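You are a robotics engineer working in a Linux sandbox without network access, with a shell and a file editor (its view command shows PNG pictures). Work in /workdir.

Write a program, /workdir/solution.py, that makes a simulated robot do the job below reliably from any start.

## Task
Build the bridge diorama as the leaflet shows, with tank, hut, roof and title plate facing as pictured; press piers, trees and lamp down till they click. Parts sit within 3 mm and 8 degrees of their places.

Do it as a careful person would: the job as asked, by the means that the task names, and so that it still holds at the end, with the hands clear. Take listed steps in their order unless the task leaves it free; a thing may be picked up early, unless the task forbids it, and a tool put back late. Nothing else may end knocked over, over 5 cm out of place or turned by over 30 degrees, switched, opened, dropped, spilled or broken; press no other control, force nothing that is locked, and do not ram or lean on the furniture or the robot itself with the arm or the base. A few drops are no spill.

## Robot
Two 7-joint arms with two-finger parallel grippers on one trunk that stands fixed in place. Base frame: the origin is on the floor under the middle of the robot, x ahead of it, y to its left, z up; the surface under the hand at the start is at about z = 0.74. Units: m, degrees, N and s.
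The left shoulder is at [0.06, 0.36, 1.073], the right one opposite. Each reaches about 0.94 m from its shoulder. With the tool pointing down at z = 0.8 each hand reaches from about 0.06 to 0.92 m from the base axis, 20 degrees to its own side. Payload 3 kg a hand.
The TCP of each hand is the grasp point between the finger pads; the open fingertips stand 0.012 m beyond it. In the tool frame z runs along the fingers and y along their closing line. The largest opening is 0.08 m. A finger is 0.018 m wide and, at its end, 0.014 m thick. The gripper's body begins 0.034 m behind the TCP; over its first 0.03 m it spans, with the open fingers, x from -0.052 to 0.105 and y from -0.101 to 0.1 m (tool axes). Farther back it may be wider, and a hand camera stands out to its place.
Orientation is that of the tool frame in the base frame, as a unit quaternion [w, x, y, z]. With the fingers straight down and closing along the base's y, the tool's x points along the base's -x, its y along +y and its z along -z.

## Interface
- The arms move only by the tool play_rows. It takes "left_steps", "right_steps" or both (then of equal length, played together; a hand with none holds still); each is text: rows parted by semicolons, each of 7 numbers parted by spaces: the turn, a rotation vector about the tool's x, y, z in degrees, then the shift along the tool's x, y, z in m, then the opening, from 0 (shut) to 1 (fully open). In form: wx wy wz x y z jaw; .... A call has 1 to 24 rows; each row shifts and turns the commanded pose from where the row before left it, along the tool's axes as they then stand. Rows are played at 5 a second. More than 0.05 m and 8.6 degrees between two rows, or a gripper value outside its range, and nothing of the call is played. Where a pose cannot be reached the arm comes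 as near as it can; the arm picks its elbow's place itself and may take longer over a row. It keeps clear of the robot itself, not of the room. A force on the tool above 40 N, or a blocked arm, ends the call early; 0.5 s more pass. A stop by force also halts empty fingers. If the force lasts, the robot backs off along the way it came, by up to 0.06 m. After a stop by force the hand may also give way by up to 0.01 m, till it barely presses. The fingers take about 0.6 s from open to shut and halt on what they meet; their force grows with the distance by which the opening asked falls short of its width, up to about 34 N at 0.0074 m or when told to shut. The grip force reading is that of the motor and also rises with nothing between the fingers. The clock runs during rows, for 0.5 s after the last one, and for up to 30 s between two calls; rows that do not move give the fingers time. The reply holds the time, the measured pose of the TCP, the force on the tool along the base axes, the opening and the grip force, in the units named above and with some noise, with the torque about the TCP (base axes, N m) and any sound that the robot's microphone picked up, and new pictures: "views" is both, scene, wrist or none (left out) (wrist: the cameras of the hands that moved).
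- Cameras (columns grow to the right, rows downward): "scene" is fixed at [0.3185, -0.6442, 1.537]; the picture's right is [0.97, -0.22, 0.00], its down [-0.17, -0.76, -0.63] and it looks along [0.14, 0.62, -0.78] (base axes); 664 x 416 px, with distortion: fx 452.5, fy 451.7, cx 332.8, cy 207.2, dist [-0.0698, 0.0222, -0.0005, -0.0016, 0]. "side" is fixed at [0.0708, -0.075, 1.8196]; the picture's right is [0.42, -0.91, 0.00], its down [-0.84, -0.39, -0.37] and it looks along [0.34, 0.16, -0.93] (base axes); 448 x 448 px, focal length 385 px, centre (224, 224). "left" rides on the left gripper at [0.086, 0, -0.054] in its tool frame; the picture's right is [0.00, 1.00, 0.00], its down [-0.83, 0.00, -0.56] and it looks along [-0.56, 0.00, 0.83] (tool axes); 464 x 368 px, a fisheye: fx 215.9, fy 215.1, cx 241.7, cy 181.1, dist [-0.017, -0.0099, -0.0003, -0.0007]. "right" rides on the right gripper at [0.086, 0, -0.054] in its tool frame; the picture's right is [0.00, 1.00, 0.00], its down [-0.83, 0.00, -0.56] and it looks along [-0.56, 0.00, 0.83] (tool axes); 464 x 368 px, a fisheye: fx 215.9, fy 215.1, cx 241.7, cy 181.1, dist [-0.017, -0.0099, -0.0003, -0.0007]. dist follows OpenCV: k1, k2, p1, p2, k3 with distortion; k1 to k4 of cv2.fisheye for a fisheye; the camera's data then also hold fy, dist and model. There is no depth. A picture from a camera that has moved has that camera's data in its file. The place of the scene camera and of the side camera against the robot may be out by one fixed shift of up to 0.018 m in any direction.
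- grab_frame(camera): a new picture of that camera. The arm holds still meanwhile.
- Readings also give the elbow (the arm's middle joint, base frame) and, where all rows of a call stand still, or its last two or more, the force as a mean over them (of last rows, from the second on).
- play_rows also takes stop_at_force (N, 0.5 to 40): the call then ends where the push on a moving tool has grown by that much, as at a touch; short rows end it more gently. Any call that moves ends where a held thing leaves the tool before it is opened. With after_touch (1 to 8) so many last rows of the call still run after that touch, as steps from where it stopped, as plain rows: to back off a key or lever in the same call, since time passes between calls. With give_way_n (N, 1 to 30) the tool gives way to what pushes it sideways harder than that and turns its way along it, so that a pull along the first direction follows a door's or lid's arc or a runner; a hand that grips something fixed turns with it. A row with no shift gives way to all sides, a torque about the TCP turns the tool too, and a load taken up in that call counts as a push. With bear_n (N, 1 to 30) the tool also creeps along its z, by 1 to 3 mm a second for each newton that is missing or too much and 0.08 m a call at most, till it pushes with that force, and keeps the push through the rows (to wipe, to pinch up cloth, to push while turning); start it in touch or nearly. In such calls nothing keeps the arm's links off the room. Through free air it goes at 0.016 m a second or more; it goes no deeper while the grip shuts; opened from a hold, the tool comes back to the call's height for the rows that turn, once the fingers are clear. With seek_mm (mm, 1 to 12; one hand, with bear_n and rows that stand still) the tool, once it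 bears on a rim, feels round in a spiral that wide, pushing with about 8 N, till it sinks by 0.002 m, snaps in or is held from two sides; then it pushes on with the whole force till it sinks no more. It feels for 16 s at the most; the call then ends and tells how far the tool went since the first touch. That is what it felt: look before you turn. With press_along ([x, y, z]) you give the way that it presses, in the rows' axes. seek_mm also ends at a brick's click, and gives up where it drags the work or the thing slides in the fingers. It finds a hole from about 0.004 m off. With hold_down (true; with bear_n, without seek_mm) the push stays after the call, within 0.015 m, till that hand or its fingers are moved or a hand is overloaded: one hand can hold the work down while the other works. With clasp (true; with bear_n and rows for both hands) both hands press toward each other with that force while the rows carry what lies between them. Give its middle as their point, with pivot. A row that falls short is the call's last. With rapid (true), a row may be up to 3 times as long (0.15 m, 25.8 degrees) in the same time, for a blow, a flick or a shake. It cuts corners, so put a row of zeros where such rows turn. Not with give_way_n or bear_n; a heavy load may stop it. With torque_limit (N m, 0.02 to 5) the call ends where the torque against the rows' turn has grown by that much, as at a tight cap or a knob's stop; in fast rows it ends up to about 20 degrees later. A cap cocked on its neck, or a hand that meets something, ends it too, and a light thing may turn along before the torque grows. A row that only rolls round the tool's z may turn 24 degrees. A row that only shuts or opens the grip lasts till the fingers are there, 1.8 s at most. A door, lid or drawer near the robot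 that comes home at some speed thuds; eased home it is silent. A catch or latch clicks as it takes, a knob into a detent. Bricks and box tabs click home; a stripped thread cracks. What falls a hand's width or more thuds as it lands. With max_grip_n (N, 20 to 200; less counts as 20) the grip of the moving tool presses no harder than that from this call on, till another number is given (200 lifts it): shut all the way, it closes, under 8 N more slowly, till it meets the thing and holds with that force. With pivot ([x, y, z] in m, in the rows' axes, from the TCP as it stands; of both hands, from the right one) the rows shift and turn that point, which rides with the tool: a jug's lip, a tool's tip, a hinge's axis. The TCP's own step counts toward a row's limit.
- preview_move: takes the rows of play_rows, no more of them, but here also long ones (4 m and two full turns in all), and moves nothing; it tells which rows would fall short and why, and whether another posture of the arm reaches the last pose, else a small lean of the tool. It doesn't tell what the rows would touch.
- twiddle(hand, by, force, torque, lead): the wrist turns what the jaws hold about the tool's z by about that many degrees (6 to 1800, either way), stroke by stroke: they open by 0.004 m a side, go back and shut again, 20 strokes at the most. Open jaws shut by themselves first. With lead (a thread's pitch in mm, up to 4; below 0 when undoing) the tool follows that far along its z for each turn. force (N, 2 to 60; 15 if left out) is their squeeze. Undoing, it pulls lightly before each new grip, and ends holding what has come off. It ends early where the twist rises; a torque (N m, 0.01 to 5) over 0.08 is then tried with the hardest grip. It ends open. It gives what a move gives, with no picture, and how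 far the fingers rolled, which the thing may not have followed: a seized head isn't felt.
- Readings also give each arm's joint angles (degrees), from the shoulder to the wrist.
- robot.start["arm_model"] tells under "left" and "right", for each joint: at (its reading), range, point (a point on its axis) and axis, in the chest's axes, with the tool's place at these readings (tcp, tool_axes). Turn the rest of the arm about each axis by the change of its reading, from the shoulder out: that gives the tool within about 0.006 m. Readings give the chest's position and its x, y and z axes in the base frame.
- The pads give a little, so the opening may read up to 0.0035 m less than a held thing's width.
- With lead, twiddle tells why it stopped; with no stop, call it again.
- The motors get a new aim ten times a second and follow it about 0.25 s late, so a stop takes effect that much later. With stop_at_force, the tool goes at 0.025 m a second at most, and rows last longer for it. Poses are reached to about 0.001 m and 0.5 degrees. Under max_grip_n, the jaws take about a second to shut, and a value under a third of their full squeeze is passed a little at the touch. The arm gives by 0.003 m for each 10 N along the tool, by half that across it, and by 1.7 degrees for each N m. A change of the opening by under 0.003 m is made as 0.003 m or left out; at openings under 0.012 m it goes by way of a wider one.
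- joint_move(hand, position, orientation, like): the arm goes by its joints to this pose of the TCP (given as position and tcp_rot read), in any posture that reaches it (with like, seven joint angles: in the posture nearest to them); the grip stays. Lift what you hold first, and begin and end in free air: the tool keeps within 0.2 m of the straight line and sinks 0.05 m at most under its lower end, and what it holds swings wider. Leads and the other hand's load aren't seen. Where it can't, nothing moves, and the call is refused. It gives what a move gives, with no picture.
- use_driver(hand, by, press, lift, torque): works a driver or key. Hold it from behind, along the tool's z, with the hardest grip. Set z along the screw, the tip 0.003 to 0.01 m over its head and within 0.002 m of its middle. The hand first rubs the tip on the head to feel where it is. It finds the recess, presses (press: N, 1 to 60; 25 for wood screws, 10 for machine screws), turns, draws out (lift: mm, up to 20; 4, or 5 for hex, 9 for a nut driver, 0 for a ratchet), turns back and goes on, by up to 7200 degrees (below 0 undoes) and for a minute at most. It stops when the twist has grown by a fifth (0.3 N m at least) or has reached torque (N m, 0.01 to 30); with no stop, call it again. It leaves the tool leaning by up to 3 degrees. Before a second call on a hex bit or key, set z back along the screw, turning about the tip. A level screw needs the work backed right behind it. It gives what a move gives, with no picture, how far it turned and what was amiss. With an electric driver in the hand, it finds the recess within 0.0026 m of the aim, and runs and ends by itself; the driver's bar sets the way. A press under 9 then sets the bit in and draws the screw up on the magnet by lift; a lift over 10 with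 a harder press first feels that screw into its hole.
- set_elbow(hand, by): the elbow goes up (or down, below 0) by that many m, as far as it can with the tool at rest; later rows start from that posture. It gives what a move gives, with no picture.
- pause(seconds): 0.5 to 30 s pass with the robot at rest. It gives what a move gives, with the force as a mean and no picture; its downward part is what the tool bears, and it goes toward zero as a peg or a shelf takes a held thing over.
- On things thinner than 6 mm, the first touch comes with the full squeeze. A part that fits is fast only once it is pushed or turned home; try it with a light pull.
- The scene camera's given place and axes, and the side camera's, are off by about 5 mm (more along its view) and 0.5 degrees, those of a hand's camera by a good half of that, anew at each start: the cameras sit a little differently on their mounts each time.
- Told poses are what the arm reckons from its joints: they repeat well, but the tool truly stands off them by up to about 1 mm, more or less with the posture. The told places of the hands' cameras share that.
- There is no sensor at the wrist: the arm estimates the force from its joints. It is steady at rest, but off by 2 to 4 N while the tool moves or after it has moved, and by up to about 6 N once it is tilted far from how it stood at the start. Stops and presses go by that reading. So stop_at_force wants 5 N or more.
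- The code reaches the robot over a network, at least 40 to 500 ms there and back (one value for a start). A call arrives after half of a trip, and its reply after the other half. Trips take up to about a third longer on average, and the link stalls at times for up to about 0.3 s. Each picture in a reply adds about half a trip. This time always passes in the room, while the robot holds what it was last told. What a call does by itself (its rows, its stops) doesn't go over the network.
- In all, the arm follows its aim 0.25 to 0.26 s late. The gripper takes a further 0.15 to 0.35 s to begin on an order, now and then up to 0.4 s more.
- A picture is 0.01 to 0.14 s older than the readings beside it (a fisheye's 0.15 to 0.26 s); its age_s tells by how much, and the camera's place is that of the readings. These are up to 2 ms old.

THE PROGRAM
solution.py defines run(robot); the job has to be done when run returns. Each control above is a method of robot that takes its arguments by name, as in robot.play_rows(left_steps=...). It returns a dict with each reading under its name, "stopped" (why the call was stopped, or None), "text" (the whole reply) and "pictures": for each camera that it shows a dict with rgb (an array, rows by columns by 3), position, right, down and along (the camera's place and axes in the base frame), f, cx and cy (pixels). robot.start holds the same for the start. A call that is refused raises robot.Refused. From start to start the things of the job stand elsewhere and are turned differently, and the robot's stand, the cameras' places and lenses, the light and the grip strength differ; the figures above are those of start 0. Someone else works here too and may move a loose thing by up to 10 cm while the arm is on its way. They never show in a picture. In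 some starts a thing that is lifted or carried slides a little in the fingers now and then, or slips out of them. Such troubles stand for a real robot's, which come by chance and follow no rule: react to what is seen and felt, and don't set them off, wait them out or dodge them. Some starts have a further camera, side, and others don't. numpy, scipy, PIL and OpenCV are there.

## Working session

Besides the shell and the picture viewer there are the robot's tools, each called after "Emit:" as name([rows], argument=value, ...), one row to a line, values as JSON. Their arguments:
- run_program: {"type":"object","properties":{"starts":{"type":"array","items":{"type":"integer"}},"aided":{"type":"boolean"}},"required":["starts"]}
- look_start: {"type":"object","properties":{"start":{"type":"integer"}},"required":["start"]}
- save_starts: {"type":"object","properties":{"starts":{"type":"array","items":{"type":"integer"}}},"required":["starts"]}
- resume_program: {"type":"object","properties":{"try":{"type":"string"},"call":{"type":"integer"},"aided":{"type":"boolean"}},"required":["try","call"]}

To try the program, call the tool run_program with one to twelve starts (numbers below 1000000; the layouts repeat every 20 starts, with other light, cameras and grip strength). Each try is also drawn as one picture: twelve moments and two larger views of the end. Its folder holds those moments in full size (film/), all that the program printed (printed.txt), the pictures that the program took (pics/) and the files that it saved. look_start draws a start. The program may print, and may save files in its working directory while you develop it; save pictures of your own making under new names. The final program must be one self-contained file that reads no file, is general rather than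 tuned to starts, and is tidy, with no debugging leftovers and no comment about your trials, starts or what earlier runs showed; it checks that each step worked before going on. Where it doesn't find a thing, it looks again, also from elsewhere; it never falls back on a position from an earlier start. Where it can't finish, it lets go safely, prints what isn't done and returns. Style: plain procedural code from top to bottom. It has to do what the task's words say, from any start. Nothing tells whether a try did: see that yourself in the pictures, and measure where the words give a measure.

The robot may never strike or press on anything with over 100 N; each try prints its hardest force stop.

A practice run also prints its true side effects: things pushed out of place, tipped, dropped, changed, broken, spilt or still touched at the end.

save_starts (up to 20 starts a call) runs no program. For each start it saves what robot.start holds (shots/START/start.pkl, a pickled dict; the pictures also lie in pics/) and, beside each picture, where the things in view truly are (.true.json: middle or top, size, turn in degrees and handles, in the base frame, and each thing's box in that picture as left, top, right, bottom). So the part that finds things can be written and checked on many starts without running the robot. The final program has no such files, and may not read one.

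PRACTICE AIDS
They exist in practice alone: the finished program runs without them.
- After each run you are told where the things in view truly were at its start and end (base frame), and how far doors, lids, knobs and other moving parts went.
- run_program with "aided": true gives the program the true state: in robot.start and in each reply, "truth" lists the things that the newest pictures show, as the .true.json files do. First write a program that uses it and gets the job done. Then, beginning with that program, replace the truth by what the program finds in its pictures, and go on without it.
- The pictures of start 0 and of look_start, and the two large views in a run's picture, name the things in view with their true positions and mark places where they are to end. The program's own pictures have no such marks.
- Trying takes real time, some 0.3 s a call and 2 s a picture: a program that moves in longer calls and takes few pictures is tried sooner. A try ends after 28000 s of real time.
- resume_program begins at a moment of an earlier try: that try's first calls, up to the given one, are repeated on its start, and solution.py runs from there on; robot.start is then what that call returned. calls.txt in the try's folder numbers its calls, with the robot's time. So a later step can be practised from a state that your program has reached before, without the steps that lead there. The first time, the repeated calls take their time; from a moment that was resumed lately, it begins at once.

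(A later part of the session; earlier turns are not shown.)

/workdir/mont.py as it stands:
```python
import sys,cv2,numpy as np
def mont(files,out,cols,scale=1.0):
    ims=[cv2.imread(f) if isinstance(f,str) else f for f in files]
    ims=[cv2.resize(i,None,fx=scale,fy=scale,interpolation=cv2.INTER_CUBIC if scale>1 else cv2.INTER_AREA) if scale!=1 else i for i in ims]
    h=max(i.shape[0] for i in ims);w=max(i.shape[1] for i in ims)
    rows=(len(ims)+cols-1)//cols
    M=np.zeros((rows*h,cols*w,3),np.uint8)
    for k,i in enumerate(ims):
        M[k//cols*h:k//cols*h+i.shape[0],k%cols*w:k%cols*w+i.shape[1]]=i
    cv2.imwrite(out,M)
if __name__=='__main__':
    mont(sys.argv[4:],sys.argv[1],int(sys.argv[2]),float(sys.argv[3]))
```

View /workdir/tmp/a.png

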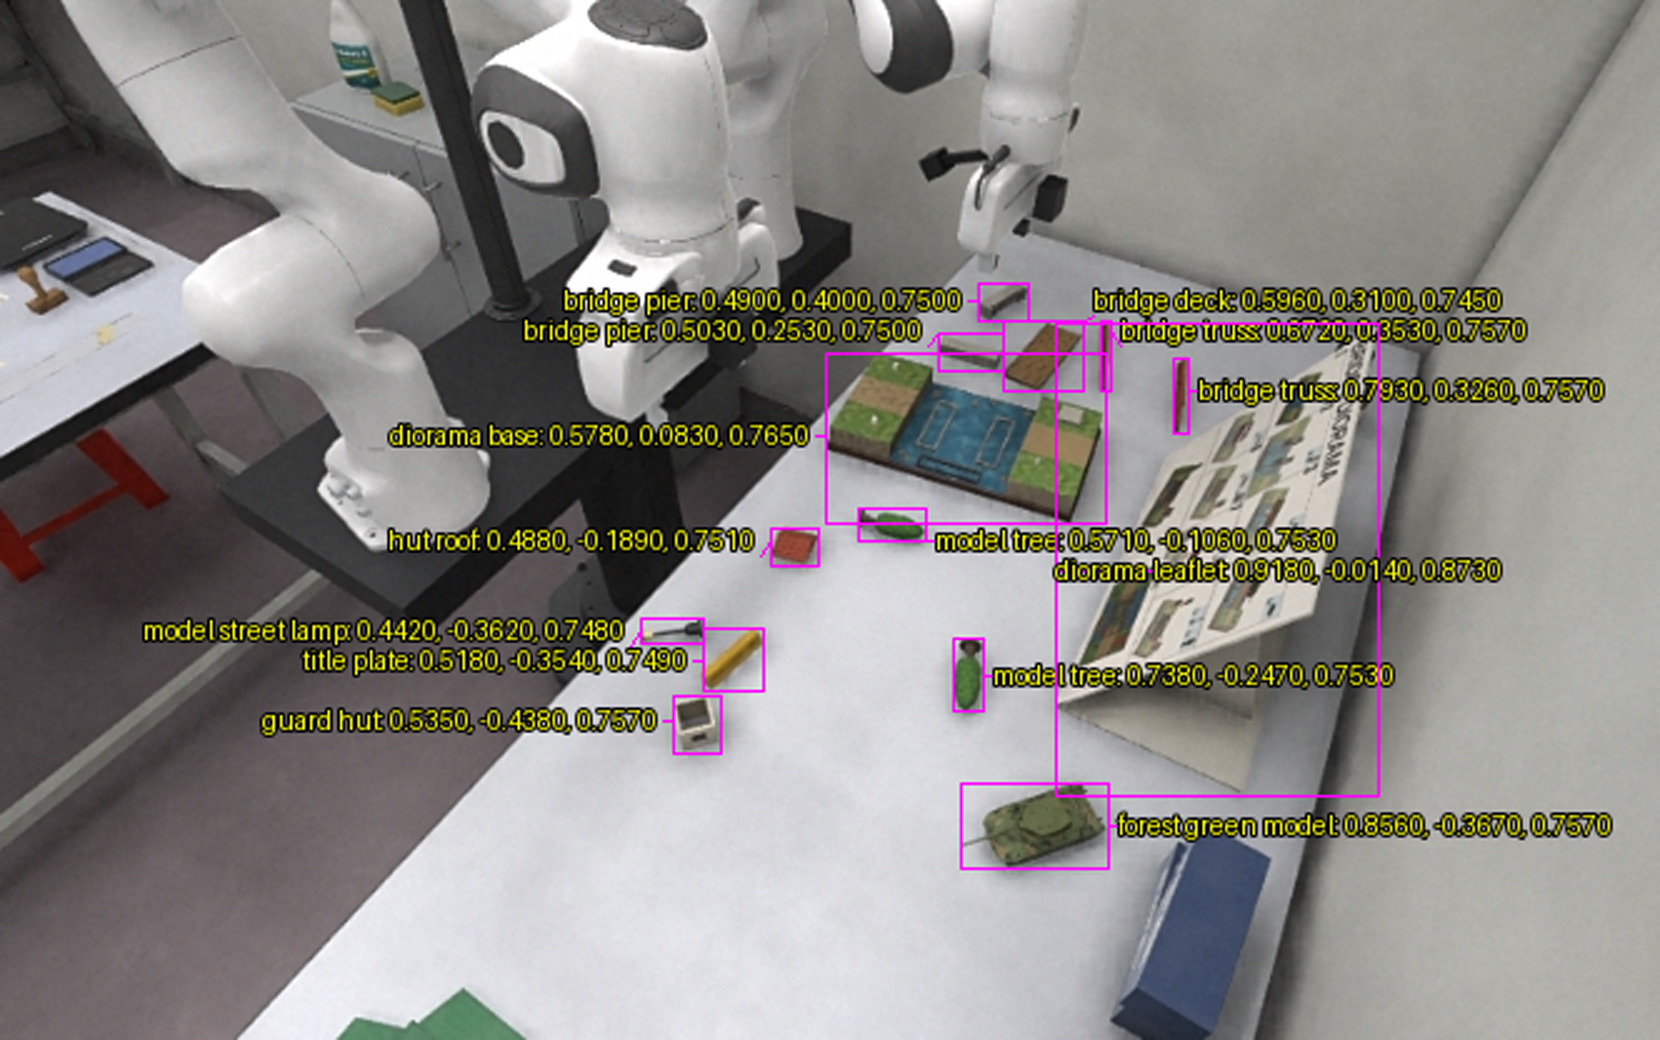

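View /workdir/tmp/b.png

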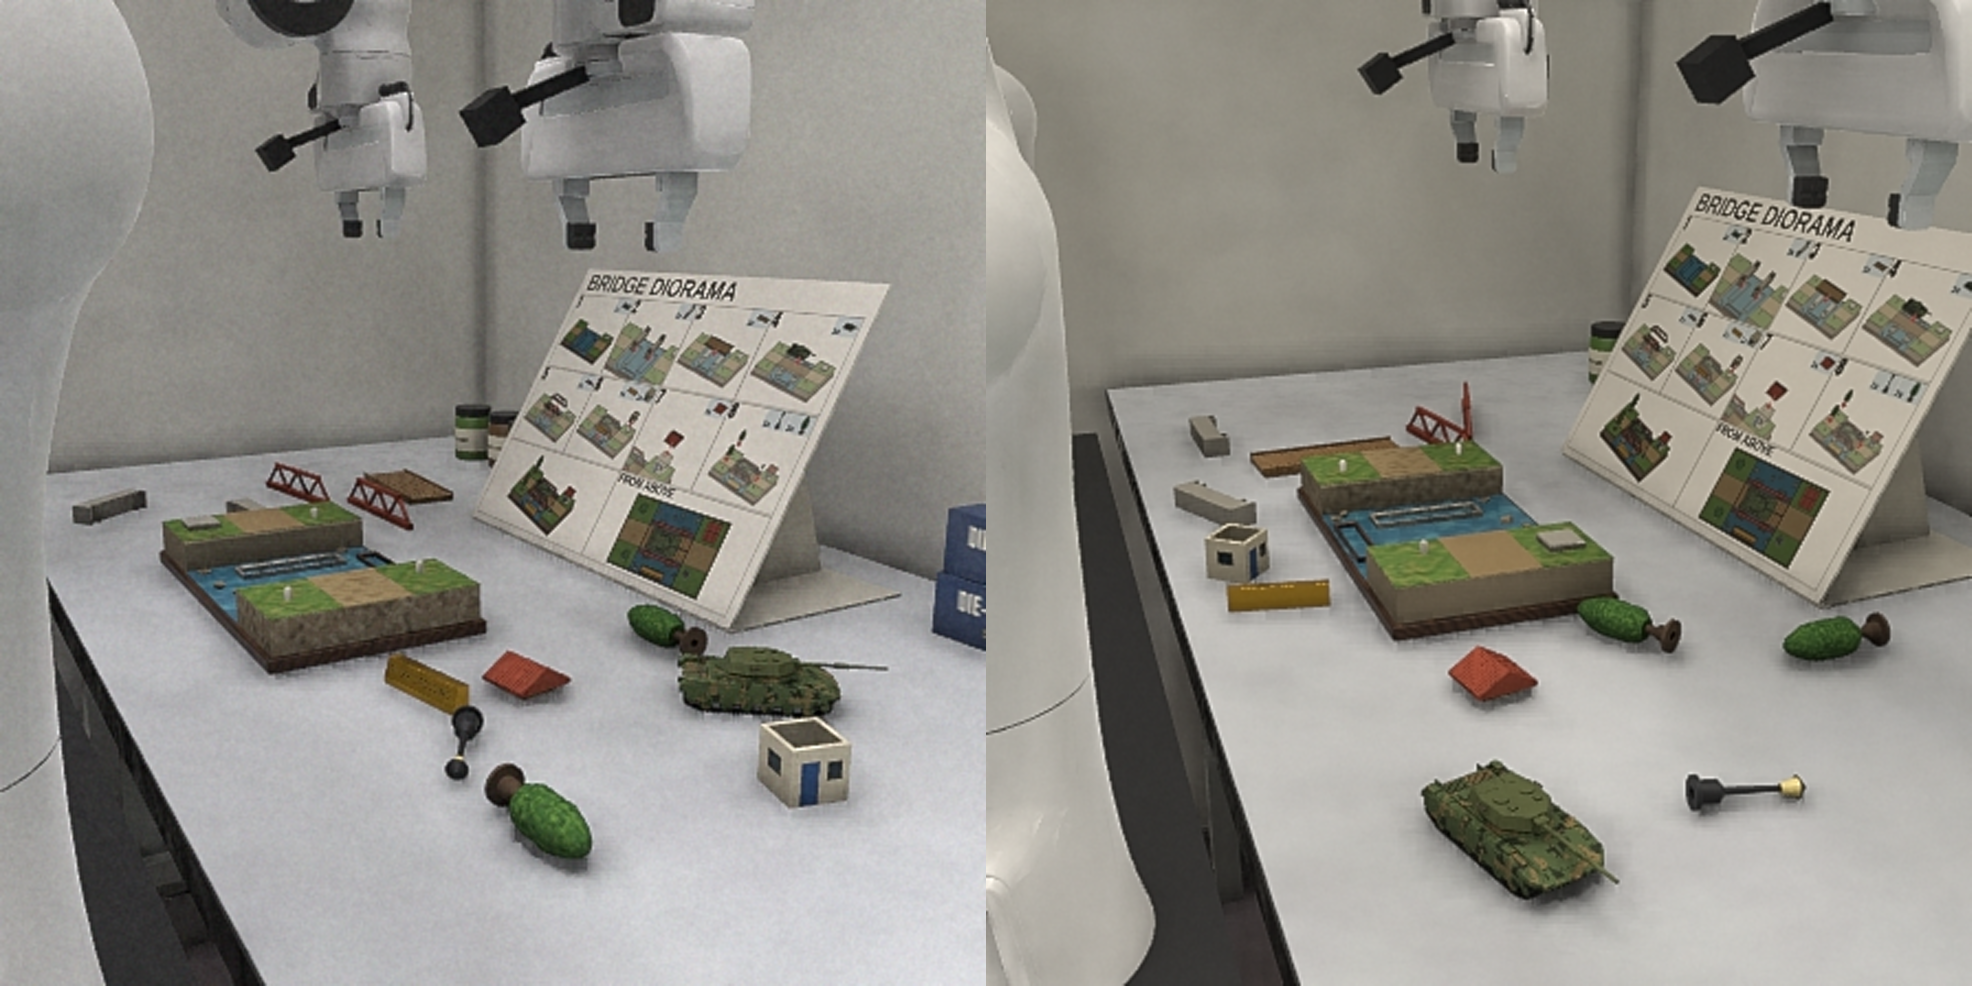

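```bash
cd /workdir; mkdir -p dev; cat > dev/lib0.py <<'E'
import math, pickle, json
import numpy as np, cv2
from scipy.spatial.transform import Rotation as Rot

def unit(v):
    v=np.asarray(v,float); return v/np.linalg.norm(v)
def rot(axis,deg):
    return Rot.from_rotvec(unit(axis)*math.radians(deg)).as_matrix()
def rz(d): return rot([0,0,1],d)
def ry(d): return rot([0,1,0],d)
def rx(d): return rot([1,0,0],d)
DOWN=np.diag([-1.,1.,-1.])
def quat_R(q): return Rot.from_quat([q[1],q[2],q[3],q[0]]).as_matrix()
def R_quat(R):
    q=Rot.from_matrix(R).as_quat(); return [float(q[3]),float(q[0]),float(q[1]),float(q[2])]
def cam_R(c):
    M=np.array([c['right'],c['down'],c['along']],float).T
    u,_,v=np.linalg.svd(M); return u@v
def project(c,P):
    Q=(np.asarray(P,float)-np.asarray(c['position']))@cam_R(c)
    x,y,z=Q[...,0],Q[...,1],Q[...,2]
    m=c.get('model')
    if m=='fisheye':
        r=np.hypot(x,y)+1e-12; t=np.arctan2(r,z); k=c['dist']; t2=t*t
        s=t*(1+t2*(k[0]+t2*(k[1]+t2*(k[2]+t2*k[3]))))/r
        u,v=x*s,y*s
    else:
        u,v=x/z,y/z
        if m=='radial':
            k=c['dist']; r2=u*u+v*v; g=1+r2*(k[0]+r2*(k[1]+r2*k[4]))
            u,v=u*g+2*k[2]*u*v+k[3]*(r2+2*u*u), v*g+k[2]*(r2+2*v*v)+2*k[3]*u*v
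    return np.stack([u*c['f']+c['cx'],v*c.get('fy',c['f'])+c['cy']],-1)
def rays(c,uv):
    uv=np.asarray(uv,float)
    u=(uv[...,0]-c['cx'])/c['f']; v=(uv[...,1]-c['cy'])/c.get('fy',c['f'])
    m=c.get('model')
    if m=='fisheye':
        d=np.hypot(u,v)+1e-12; t=d.copy(); k=c['dist']
        for _ in range(8):
            t2=t*t; t=d/(1+t2*(k[0]+t2*(k[1]+t2*(k[2]+t2*k[3]))))
        Q=np.stack([u/d*np.sin(t),v/d*np.sin(t),np.cos(t)],-1)
    else:
        x,y=u.copy(),v.copy()
        if m=='radial':
            k=c['dist']
            for _ in range(8):
                r2=x*x+y*y; g=1+r2*(k[0]+r2*(k[1]+r2*k[4]))
                x,y=(u-2*k[2]*x*y-k[3]*(r2+2*x*x))/g,(v-k[2]*(r2+2*y*y)-2*k[3]*x*y)/g
        Q=np.stack([x,y,np.ones_like(x)],-1); Q/=np.linalg.norm(Q,axis=-1,keepdims=True)
    return Q@cam_R(c).T
def on_plane(c,uv,z):
    d=rays(c,uv); p=np.asarray(c['position'],float)
    return p+d*((z-p[2])/d[...,2])[...,None]
E
python3 - <<'E'
import sys; sys.path.insert(0,'dev')
from lib0 import *
d=pickle.load(open('shots/0/start.pkl','rb')); c=d['pictures']['side']
print(on_plane(c,np.array([[637,138],[1076,287]])/3,1.005),on_plane(c,np.array([[585,427],[951,564]])/3,0.74))
E
```

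```text
[[ 0.84093723  0.31487157  1.005     ]
 [ 0.84558475 -0.10911444  1.005     ]] [[ 0.68727564  0.31375745  0.74      ]
 [ 0.69586118 -0.10922637  0.74      ]]
```

```bash
cd /workdir; cat > dev/mot0.py <<'E'
class S: pass
S.last=None; S.cmd={}; S.jaw={'left':1.0,'right':1.0}; S.shots=[]
def pose(h): return np.array(S.last[h+'_position']),quat_R(S.last[h+'_tcp_rot'])
def init(robot):
    S.robot=robot; S.last=robot.start
    for h in('left','right'):
        S.cmd[h]=pose(h)
        S.jaw[h]=1.0 if robot.start[h+'_finger_gap']>0.07 else 0.0
def rows_to(p0,R0,p1,R1,jaw,step=0.045,turn=8.0,nmin=1):
    w=Rot.from_matrix(R0.T@R1).as_rotvec()
    n=max(nmin,math.ceil(np.linalg.norm(p1-p0)/step),math.ceil(math.degrees(np.linalg.norm(w))/turn))
    out=[];R=R0
    for i in range(n):
        t=R.T@(p1-p0)/n
        out.append(list(np.degrees(w/n))+list(t)+[jaw]); R=R@Rot.from_rotvec(w/n).as_matrix()
    return out
def fmt(rows): return ';'.join(' '.join('%.6f'%v for v in r) for r in rows)
def play(h,rows,**kw):
    for i in range(0,len(rows),24):
        S.last=S.robot.play_rows(**{h+'_steps':fmt(rows[i:i+24])},**kw)
        if S.last['stopped']: print('STOPPED',S.last['stopped']); break
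    return S.last
def goto(h,p,R,jaw=None,step=0.045,nmin=1,**kw):
    p=np.asarray(p,float)
    if jaw is not None: S.jaw[h]=jaw
    p0,R0=pose(h)
    r=play(h,rows_to(p0,R0,p,R,S.jaw[h],step=step,nmin=nmin),**kw)
    p1,R1=pose(h)
    print('goto',h,np.round(p,4),'err mm',np.round((p1-p)*1000,1),'deg',np.round(np.degrees(Rot.from_matrix(R.T@R1).as_rotvec()),2),'t',r['time'],'F',r[h+'_contact_force'],'gap',r[h+'_finger_gap'],r[h+'_joint angles'])
    return r
CAMP=np.array([0.086,0,-0.054])
def snap(h,tag):
    r=S.robot.grab_frame(camera=h)
    c=r['pictures'][h]
    S.shots.append(dict(tag=tag,hand=h,cam=c,read={k:v for k,v in r.items() if k not in('pictures',)},last={k:v for k,v in S.last.items() if k not in('pictures','arm_model')}))
    return c
def dump(): pickle.dump(S.shots,open('shots.pkl','wb'))
E
cat > dev/ex1.py <<'E'
def run(robot):
    init(robot)
    h='right'
    goto('left',[0.45,0.45,1.1],DOWN)
    R=ry(-26)@DOWN
    n=np.array([math.cos(math.radians(30)),0,-0.5]); up=np.array([0.5,0,math.cos(math.radians(30))])
    goto(h,[0.55,-0.05,1.08],R)
    print(S.last['text']); print(S.last.keys())
    for s,ys in((0.235,(-0.07,0.035,0.14,0.245)),(0.145,(0.245,0.14,0.035,-0.07)),(0.05,(-0.02,0.19))):
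        for y in ys:
            c=np.array([0.6655,y,0.74])+up*(s-0.02)-n*0.14
            p=c-R@CAMP
            p[2]=max(p[2],0.80)
            goto(h,p,R); robot.pause(seconds=0.5); snap(h,'leaf')
    print(S.shots[-1]['read'])
    goto(h,[0.55,0.1,0.95],R)
    for y in (0.27,0.15,0.03):
        for x in (0.55,):
            goto(h,[x,y,0.87],DOWN); robot.pause(seconds=0.5);snap(h,'base')
    dump()
E
cat dev/lib0.py dev/mot0.py dev/ex1.py > solution.py
```

```text
(no output)
```

Emit:
run_program(starts=[0], aided=true)

```text
start 0: the program ran to its end; ended at 40 s after 42 calls; force stops 0; side effects: none; picture: runs/003_start0/film.png
truly, at the start (base frame, m): diorama base middle [0.466, 0.149, 0.765], turned -93.0 degrees; bridge truss middle [0.638, 0.405, 0.757], turned -76.0 degrees; bridge truss middle [0.524, 0.446, 0.757], turned -92.0 degrees; bridge deck middle [0.441, 0.447, 0.745], turned -94.0 degrees; guard hut middle [0.282, 0.052, 0.757], turned -152.0 degrees; hut roof middle [0.645, -0.266, 0.751], turned -112.0 degrees; title plate middle [0.355, -0.346, 0.749], turned -151.0 degrees; forest green model middle [0.354, -0.264, 0.757], turned 169.0 degrees; bridge pier middle [0.346, 0.399, 0.75], turned -168.0 degrees; model tree middle [0.596, -0.17, 0.753], turned 140.0 degrees; bridge pier middle [0.31, 0.524, 0.75], turned 150.0 degrees; model tree middle [0.406, -0.165, 0.753], turned -90.0 degrees; model street lamp middle [0.342, -0.098, 0.748], turned 74.0 degrees; diorama leaflet middle [0.762, 0.089, 0.873], turned -90.0 degrees; blue retail carton middle [0.856, -0.253, 0.815], turned -92.0 degrees; yellow flock jar middle [0.836, 0.47, 0.776], turned -74.0 degrees
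truly, at the end (base frame, m): diorama base middle [0.466, 0.149, 0.765], turned -93.0 degrees; bridge truss middle [0.638, 0.405, 0.757], turned -76.0 degrees; bridge truss middle [0.524, 0.446, 0.757], turned -92.0 degrees; bridge deck middle [0.441, 0.447, 0.745], turned -94.0 degrees; guard hut middle [0.282, 0.052, 0.757], turned -152.0 degrees; hut roof middle [0.645, -0.266, 0.751], turned -112.0 degrees; title plate middle [0.355, -0.346, 0.749], turned -151.0 degrees; forest green model middle [0.354, -0.264, 0.757], turned 169.0 degrees; bridge pier middle [0.346, 0.399, 0.75], turned -168.0 degrees; model tree middle [0.596, -0.17, 0.753], turned 140.0 degrees; bridge pier middle [0.31, 0.524, 0.75], turned 150.0 degrees; model tree middle [0.406, -0.165, 0.753], turned -90.0 degrees; model street lamp middle [0.342, -0.098, 0.748], turned 74.0 degrees; diorama leaflet middle [0.762, 0.089, 0.873], turned -90.0 degrees; blue retail carton middle [0.856, -0.253, 0.815], turned -92.0 degrees; blue retail carton middle [0.856, -0.25, 0.765], turned -88.0 degrees
, {'name': 'bridge deck', 'centre': [0.441, 0.447, 0.745], 'size': [0.15, 0.056, 0.011], 'yaw': -94.0, 'tilt': 0, 'foot_top_z': [0.74, 0.751]}, {'name': 'guard hut', 'centre': [0.282, 0.052, 0.757], 'size': [0.036, 0.036, 0.034], 'yaw': -152.0, 'tilt': 0, 'foot_top_z': [0.74, 0.774]}, {'name': 'hut roof', 'centre': [0.645, -0.266, 0.751], 'size': [0.042, 0.044, 0.023], 'yaw': -112.0, 'tilt': 0, 'foot_top_z': [0.74, 0.763]}, {'name': 'title plate', 'centre': [0.355, -0.346, 0.749], 'size': [0.076, 0.014, 0.019], 'yaw': -151.0, 'tilt': 0, 'foot_top_z': [0.74, 0.759]}, {'name': 'forest green model', 'centre': [0.354, -0.264, 0.757], 'size': [0.134, 0.05, 0.033], 'yaw': 169.0, 'tilt': 0, 'foot_top_z': [0.74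, 0.773]}, {'name': 'bridge pier', 'centre': [0.346, 0.399, 0.75], 'size': [0.02, 0.088, 0.026], 'yaw': -168.0, 'tilt': 90, 'foot_top_z': [0.74, 0.76]}, {'name': 'model tree', 'centre': [0.596, -0.17, 0.753], 'size': [0.027, 0.027, 0.079], 'yaw': 140.0, 'tilt': 90, 'foot_top_z': [0.74, 0.767]}, {'name': 'bridge pier', 'centre': [0.31, 0.524, 0.75], 'size': [0.02, 0.088, 0.026], 'yaw': 150.0, 'tilt': 90, 'foot_top_z': [0.74, 0.76]}, {'name': 'model tree', 'centre': [0.406, -0.165, 0.753], 'size': [0.027, 0.027, 0.079], 'yaw': -90.0, 'tilt': 90, 'foot_top_z': [0.74, 0.767]}, {'name': 'model street lamp', 'centre': [0.342, -0.098, 0.748], 'size': [0.02, 0.02, 0.067], 'yaw': 74.0, 'tilt': 93, 'foot_top_z': [0.735, 0.762]}, {'name': 'diorama leaflet', 'centre': [0.762, 0.089, 0.873], 'size': [0.42, 0.193, 0.265], 'yaw': -90.0, 'tilt': 0, 'foot_top_z': [0.74, 1.005]}, {'name': 'yellow flock jar', 'centre': [0.836, 0.47, 0.776], 'size': [0.052, 0.052, 0.072], 'yaw': -74.0, 'tilt': 0, 'foot_top_z': [0.74, 0.812]}, {'name': 'brown flock jar', 'centre': [0.848, 0.545, 0.776], 'size': [0.052, 0.052, 0.072], 'yaw': -88.0, 'tilt': 0, 'foot_top_z': [0.74, 0.812]}]}
goto right [0.55 0.1  0.95] err mm [-0.2  1.3  0.3] deg [ 0.03 -0.02  0.11] t 32.3 F [-0.2, 0.7, -1.2] gap 0.08 [45.9, 22.9, -0.9, 111.1, -35.1, 32.0, 73.0]
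goto right [0.55 0.27 0.87] err mm [-0.7 -0.6 -0.9] deg [-0.11  0.   -0.34] t 34.2 F [0.8, 0.2, 0.2] gap 0.08 [46.6, 65.1, 11.9, 46.0, -11.5, 69.7, 55.4]
goto right [0.55 0.15 0.87] err mm [-1.   0.   1.5] deg [-0.34 -0.34  0.23] t 36.6 F [-0.1, 0.4, -0.2] gap 0.08 [36.1, 41.4, 12.4, 88.8, -10.5, 50.5, 52.3]
goto right [0.55 0.03 0.87] err mm [0.6 0.2 0.7] deg [0.23 0.11 0.11] t 39.0 F [-0.3, 0.8, -1.9] gap 0.08 [25.7, 29.3, 13.5, 109.8, -10.0, 42.2, 45.1]
```

```bash
cd /workdir; ls -R runs/003_start0; cut -c1-400 runs/003_start0/printed.txt; head -20 runs/003_start0/calls.txt | cut -c1-250
```

```text
runs/003_start0:
calls.txt
film
film.png
pics
printed.txt
shots.pkl
solution.py

runs/003_start0/film:
00_0s.png
01_6s.png
02_6s.png
03_11s.png
04_16s.png
05_22s.png
06_22s.png
07_29s.png
08_34s.png
09_40s.png
10_40s.png
11_40s.png

runs/003_start0/pics:
000_left.json
000_left.png
000_right.json
000_right.png
000_scene.json
000_scene.png
000_side.json
000_side.png
006_right.json
006_right.png
009_right.json
009_right.png
013_right.json
013_right.png
016_right.json
016_right.png
020_right.json
020_right.png
023_right.json
023_right.png
027_right.json
027_right.png
030_right.json
030_right.png
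033_right.json
033_right.png
037_right.json
037_right.png
042_right.json
042_right.png
045_right.json
045_right.png
049_right.json
049_right.png
goto left [0.45 0.45 1.1 ] err mm [-0.2  0.  -1.1] deg [ 0.23 -0.23  0.11] t 1.4 F [-0.3, -1.1, 0.7] gap 0.08 [-6.5, -27.5, -6.0, 142.1, -2.8, 65.2, -10.7]
goto right [ 0.55 -0.05  1.08] err mm [-0.3  0.9  0.1] deg [0.14 0.12 0.09] t 2.7 F [0.6, 0.3, -0.3] gap 0.08 [15.4, -3.7, 19.0, 128.3, -23.1, 35.8, 51.2]
time: 2.7
left_position: [0.4501, 0.4497, 1.0991]
left_tcp_rot: [0.0, 0.0, 1.0, 0.0]
left_contact_force: [0.2, 0.4, 1.5]
left_moment: [0.01, 0.06, 0.23]
left_finger_gap: 0.08
left_grasp_force: 0.1
left_joint angles: [-6.5, -27.4, -5.8, 141.9, -2.9, 65.3, -10.5]
left_elbow: [-0.013, 0.3598, 1.3908]
right_position: [0.5497, -0.0491, 1.0801]
right_tcp_rot: [0.224, 0.001, 0.975, -0.001]
right_contact_force: [0.6, 0.3, -0.3]
right_moment: [0.17, 0.1, -0.03]
right_finger_gap: 0.08
right_grasp_force: 0.0
right_joint angles: [15.4, -3.7, 19.0, 128.3, -23.1, 35.8, 51.2]
right_elbow: [0.108, -0.3192, 1.393]
right joints allow a turn about the tool's z of: [70.0, -260.0]
chest position: [0.0001, -0.0001, 1.0729]
chest axes: [[1.0, 0.0, -0.0002], [0.0, 1.0, 0.0001], [0.0002, -0.0001, 1.0]]
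dict_keys(['stopped', 'text', 'time', 'left_position', 'left_tcp_rot', 'left_contact_force', 'left_moment', 'left_finger_gap', 'left_grasp_force', 'left_joint angles', 'left_elbow', 'right_position', 'right_tcp_rot', 'right_contact_force', 'right_moment', 'right_finger_gap', 'right_grasp_force', 'right_joint angles', 'right_elbow', "right joints allow a turn about the tool's z of", 'chest position
goto right [ 0.7527 -0.07    0.9854] err mm [-0.   0.3  1.6] deg [-0.14  0.35 -0.09] t 4.6 F [-0.3, 2.3, 0.1] gap 0.08 [12.4, 31.3, 12.9, 95.0, -29.8, 33.5, 44.1]
goto right [0.7527 0.035  0.9854] err mm [ 0.3 -0.8 -1.2] deg [ 0.09 -0.49 -0.14] t 7.8 F [0.5, 0.5, 0.2] gap 0.08 [22.7, 40.3, 11.4, 79.8, -31.9, 41.1, 50.7]
goto right [0.7527 0.14   0.9854] err mm [0.7 0.5 0.6] deg [-0.2  -0.02  0.16] t 11.1 F [0.7, 1.0, -1.9] gap 0.08 [33.0, 57.3, 11.0, 49.6, -30.2, 55.5, 50.8]
goto right [0.7527 0.245  0.9854] err mm [  0.4 -80.4  -0.4] deg [ 0.16 -0.24  0.2 ] t 14.0 F [-1.5, 2.2, 0.3] gap 0.08 [38.2, 71.7, 8.7, 23.3, -27.1, 66.2, 46.5]
goto right [0.7077 0.245  0.9074] err mm [ 31.8 -61.7  58.8] deg [ 0.05 -0.24  0.22] t 16.3 F [-0.5, 1.7, 0.1] gap 0.08 [40.4, 72.5, 5.9, 24.4, -25.2, 64.6, 48.6]
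goto right [0.7077 0.14   0.9074] err mm [ 0.5 -0.1  0.4] deg [-0.14 -0.13 -0.09] t 18.9 F [0.4, 0.3, -0.7] gap 0.08 [35.9, 51.5, 5.5, 70.3, -31.3, 41.4, 59.1]
goto right [0.7077 0.035  0.9074] err mm [-0.4  0.7 -0.2] deg [-0.27 -0.13 -0.17] t 21.3 F [-1.7, 1.4, -0.4] gap 0.08 [28.9, 39.3, 3.9, 92.4, -32.8, 29.5, 57.3]
goto right [ 0.7077 -0.07    0.9074] err mm [ 0.3 -0.7  0.1] deg [0.14 0.35 0.09] t 23.7 F [0.4, 2.2, 0.1] gap 0.08 [21.0, 31.6, 2.9, 106.2, -32.7, 21.5, 51.6]
goto right [ 0.6602 -0.02    0.8251] err mm [ 0.5  0.7 -0. ] deg [ 0.16 -0.24  0.2 ] t 26.0 F [0.3, 0.0, -0.8] gap 0.08 [33.4, 38.8, -5.7, 107.3, -40.6, 14.3, 67.7]
goto right [0.6602 0.19   0.8251] err mm [-1.3 -0.6 -0.9] deg [-0.16  0.35 -0.2 ] t 28.9 F [0.5, 1.6, 0.1] gap 0.08 [43.9, 59.2, 0.8, 68.3, -30.8, 37.3, 66.2]
{'stopped': None, 'text': 'taken', 'taken': '', 'truth': [{'name': 'diorama base', 'centre': [0.466, 0.149, 0.765], 'size': [0.324, 0.176, 0.051], 'yaw': -93.0, 'tilt': 0, 'foot_top_z': [0.74, 0.791]}, {'name': 'bridge truss', 'centre': [0.638, 0.405, 0.757], 'size': [0.15, 0.008, 0.034], 'yaw': -76.0, 'tilt': 0, 'foot_top_z': [0.74, 0.774]}, {'name': 'bridge truss', 'centre': [0.524, 0.446, 0.757
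goto right [0.55 0.1  0.95] err mm [-0.2  1.3  0.3] deg [ 0.03 -0.02  0.11] t 32.3 F [-0.2, 0.7, -1.2] gap 0.08 [45.9, 22.9, -0.9, 111.1, -35.1, 32.0, 73.0]
goto right [0.55 0.27 0.87] err mm [-0.7 -0.6 -0.9] deg [-0.11  0.   -0.34] t 34.2 F [0.8, 0.2, 0.2] gap 0.08 [46.6, 65.1, 11.9, 46.0, -11.5, 69.7, 55.4]
goto right [0.55 0.15 0.87] err mm [-1.   0.   1.5] deg [-0.34 -0.34  0.23] t 36.6 F [-0.1, 0.4, -0.2] gap 0.08 [36.1, 41.4, 12.4, 88.8, -10.5, 50.5, 52.3]
goto right [0.55 0.03 0.87] err mm [0.6 0.2 0.7] deg [0.23 0.11 0.11] t 39.0 F [-0.3, 0.8, -1.9] gap 0.08 [25.7, 29.3, 13.5, 109.8, -10.0, 42.2, 45.1]
1 1.4 s play_rows
2 2.7 s play_rows
3 4.6 s play_rows
4 5.6 s pause
5 5.8 s grab_frame
6 7.8 s play_rows
7 8.8 s pause
8 8.9 s grab_frame
9 11.1 s play_rows
10 12.2 s pause
11 12.3 s grab_frame
12 14.0 s play_rows
13 15.0 s pause
14 15.1 s grab_frame
15 16.3 s play_rows
16 17.3 s pause
17 17.4 s grab_frame
18 18.9 s play_rows
19 20.0 s pause
20 20.1 s grab_frame
```

```bash
cd /workdir; cat > tmp/leaf.py <<'E'
import sys; sys.path.insert(0,'dev'); sys.path.insert(0,'.')
from lib0 import *
from mont import mont
sh=pickle.load(open('runs/003_start0/shots.pkl','rb'))
up=np.array([0.5,0,math.cos(math.radians(30))])
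def rect(c,y0,s0,w,h,res=0.0002):
    ys=y0+w/2-np.arange(int(w/res))*res; ss=s0+h/2-np.arange(int(h/res))*res
    P=np.array([0.6655,0,0.74])+ys[None,:,None]*np.array([0,1,0])+ss[:,None,None]*up
    uv=project(c,P).astype(np.float32)
    im=cv2.remap(c['rgb'][...,::-1],uv[...,0],uv[...,1],cv2.INTER_LANCZOS4)
    return np.clip(255*(im/255.)**0.75,0,255).astype(np.uint8)
ims=[]
for i,(y,s) in ((3,(0.235,0.22)),(2,(0.14,0.22)),(1,(0.035,0.22)),(0,(-0.07,0.22)),(4,(0.235,0.135)),(5,(0.14,0.135)),(6,(0.035,0.135)),(7,(-0.07,0.135)),(9,(0.19,0.05)),(8,(-0.02,0.05))):
    ims.append(rect(sh[i]['cam'],y,s,0.15,0.12))
mont(ims[:4],'tmp/a.png',2);mont(ims[4:8],'tmp/b.png',2);mont(ims[8:],'tmp/c.png',2,1.3)
mont([s['cam']['rgb'][...,::-1] for s in sh[9:]],'tmp/d.png',2,2)
E
python3 tmp/leaf.py
```

```text
(no output)
```

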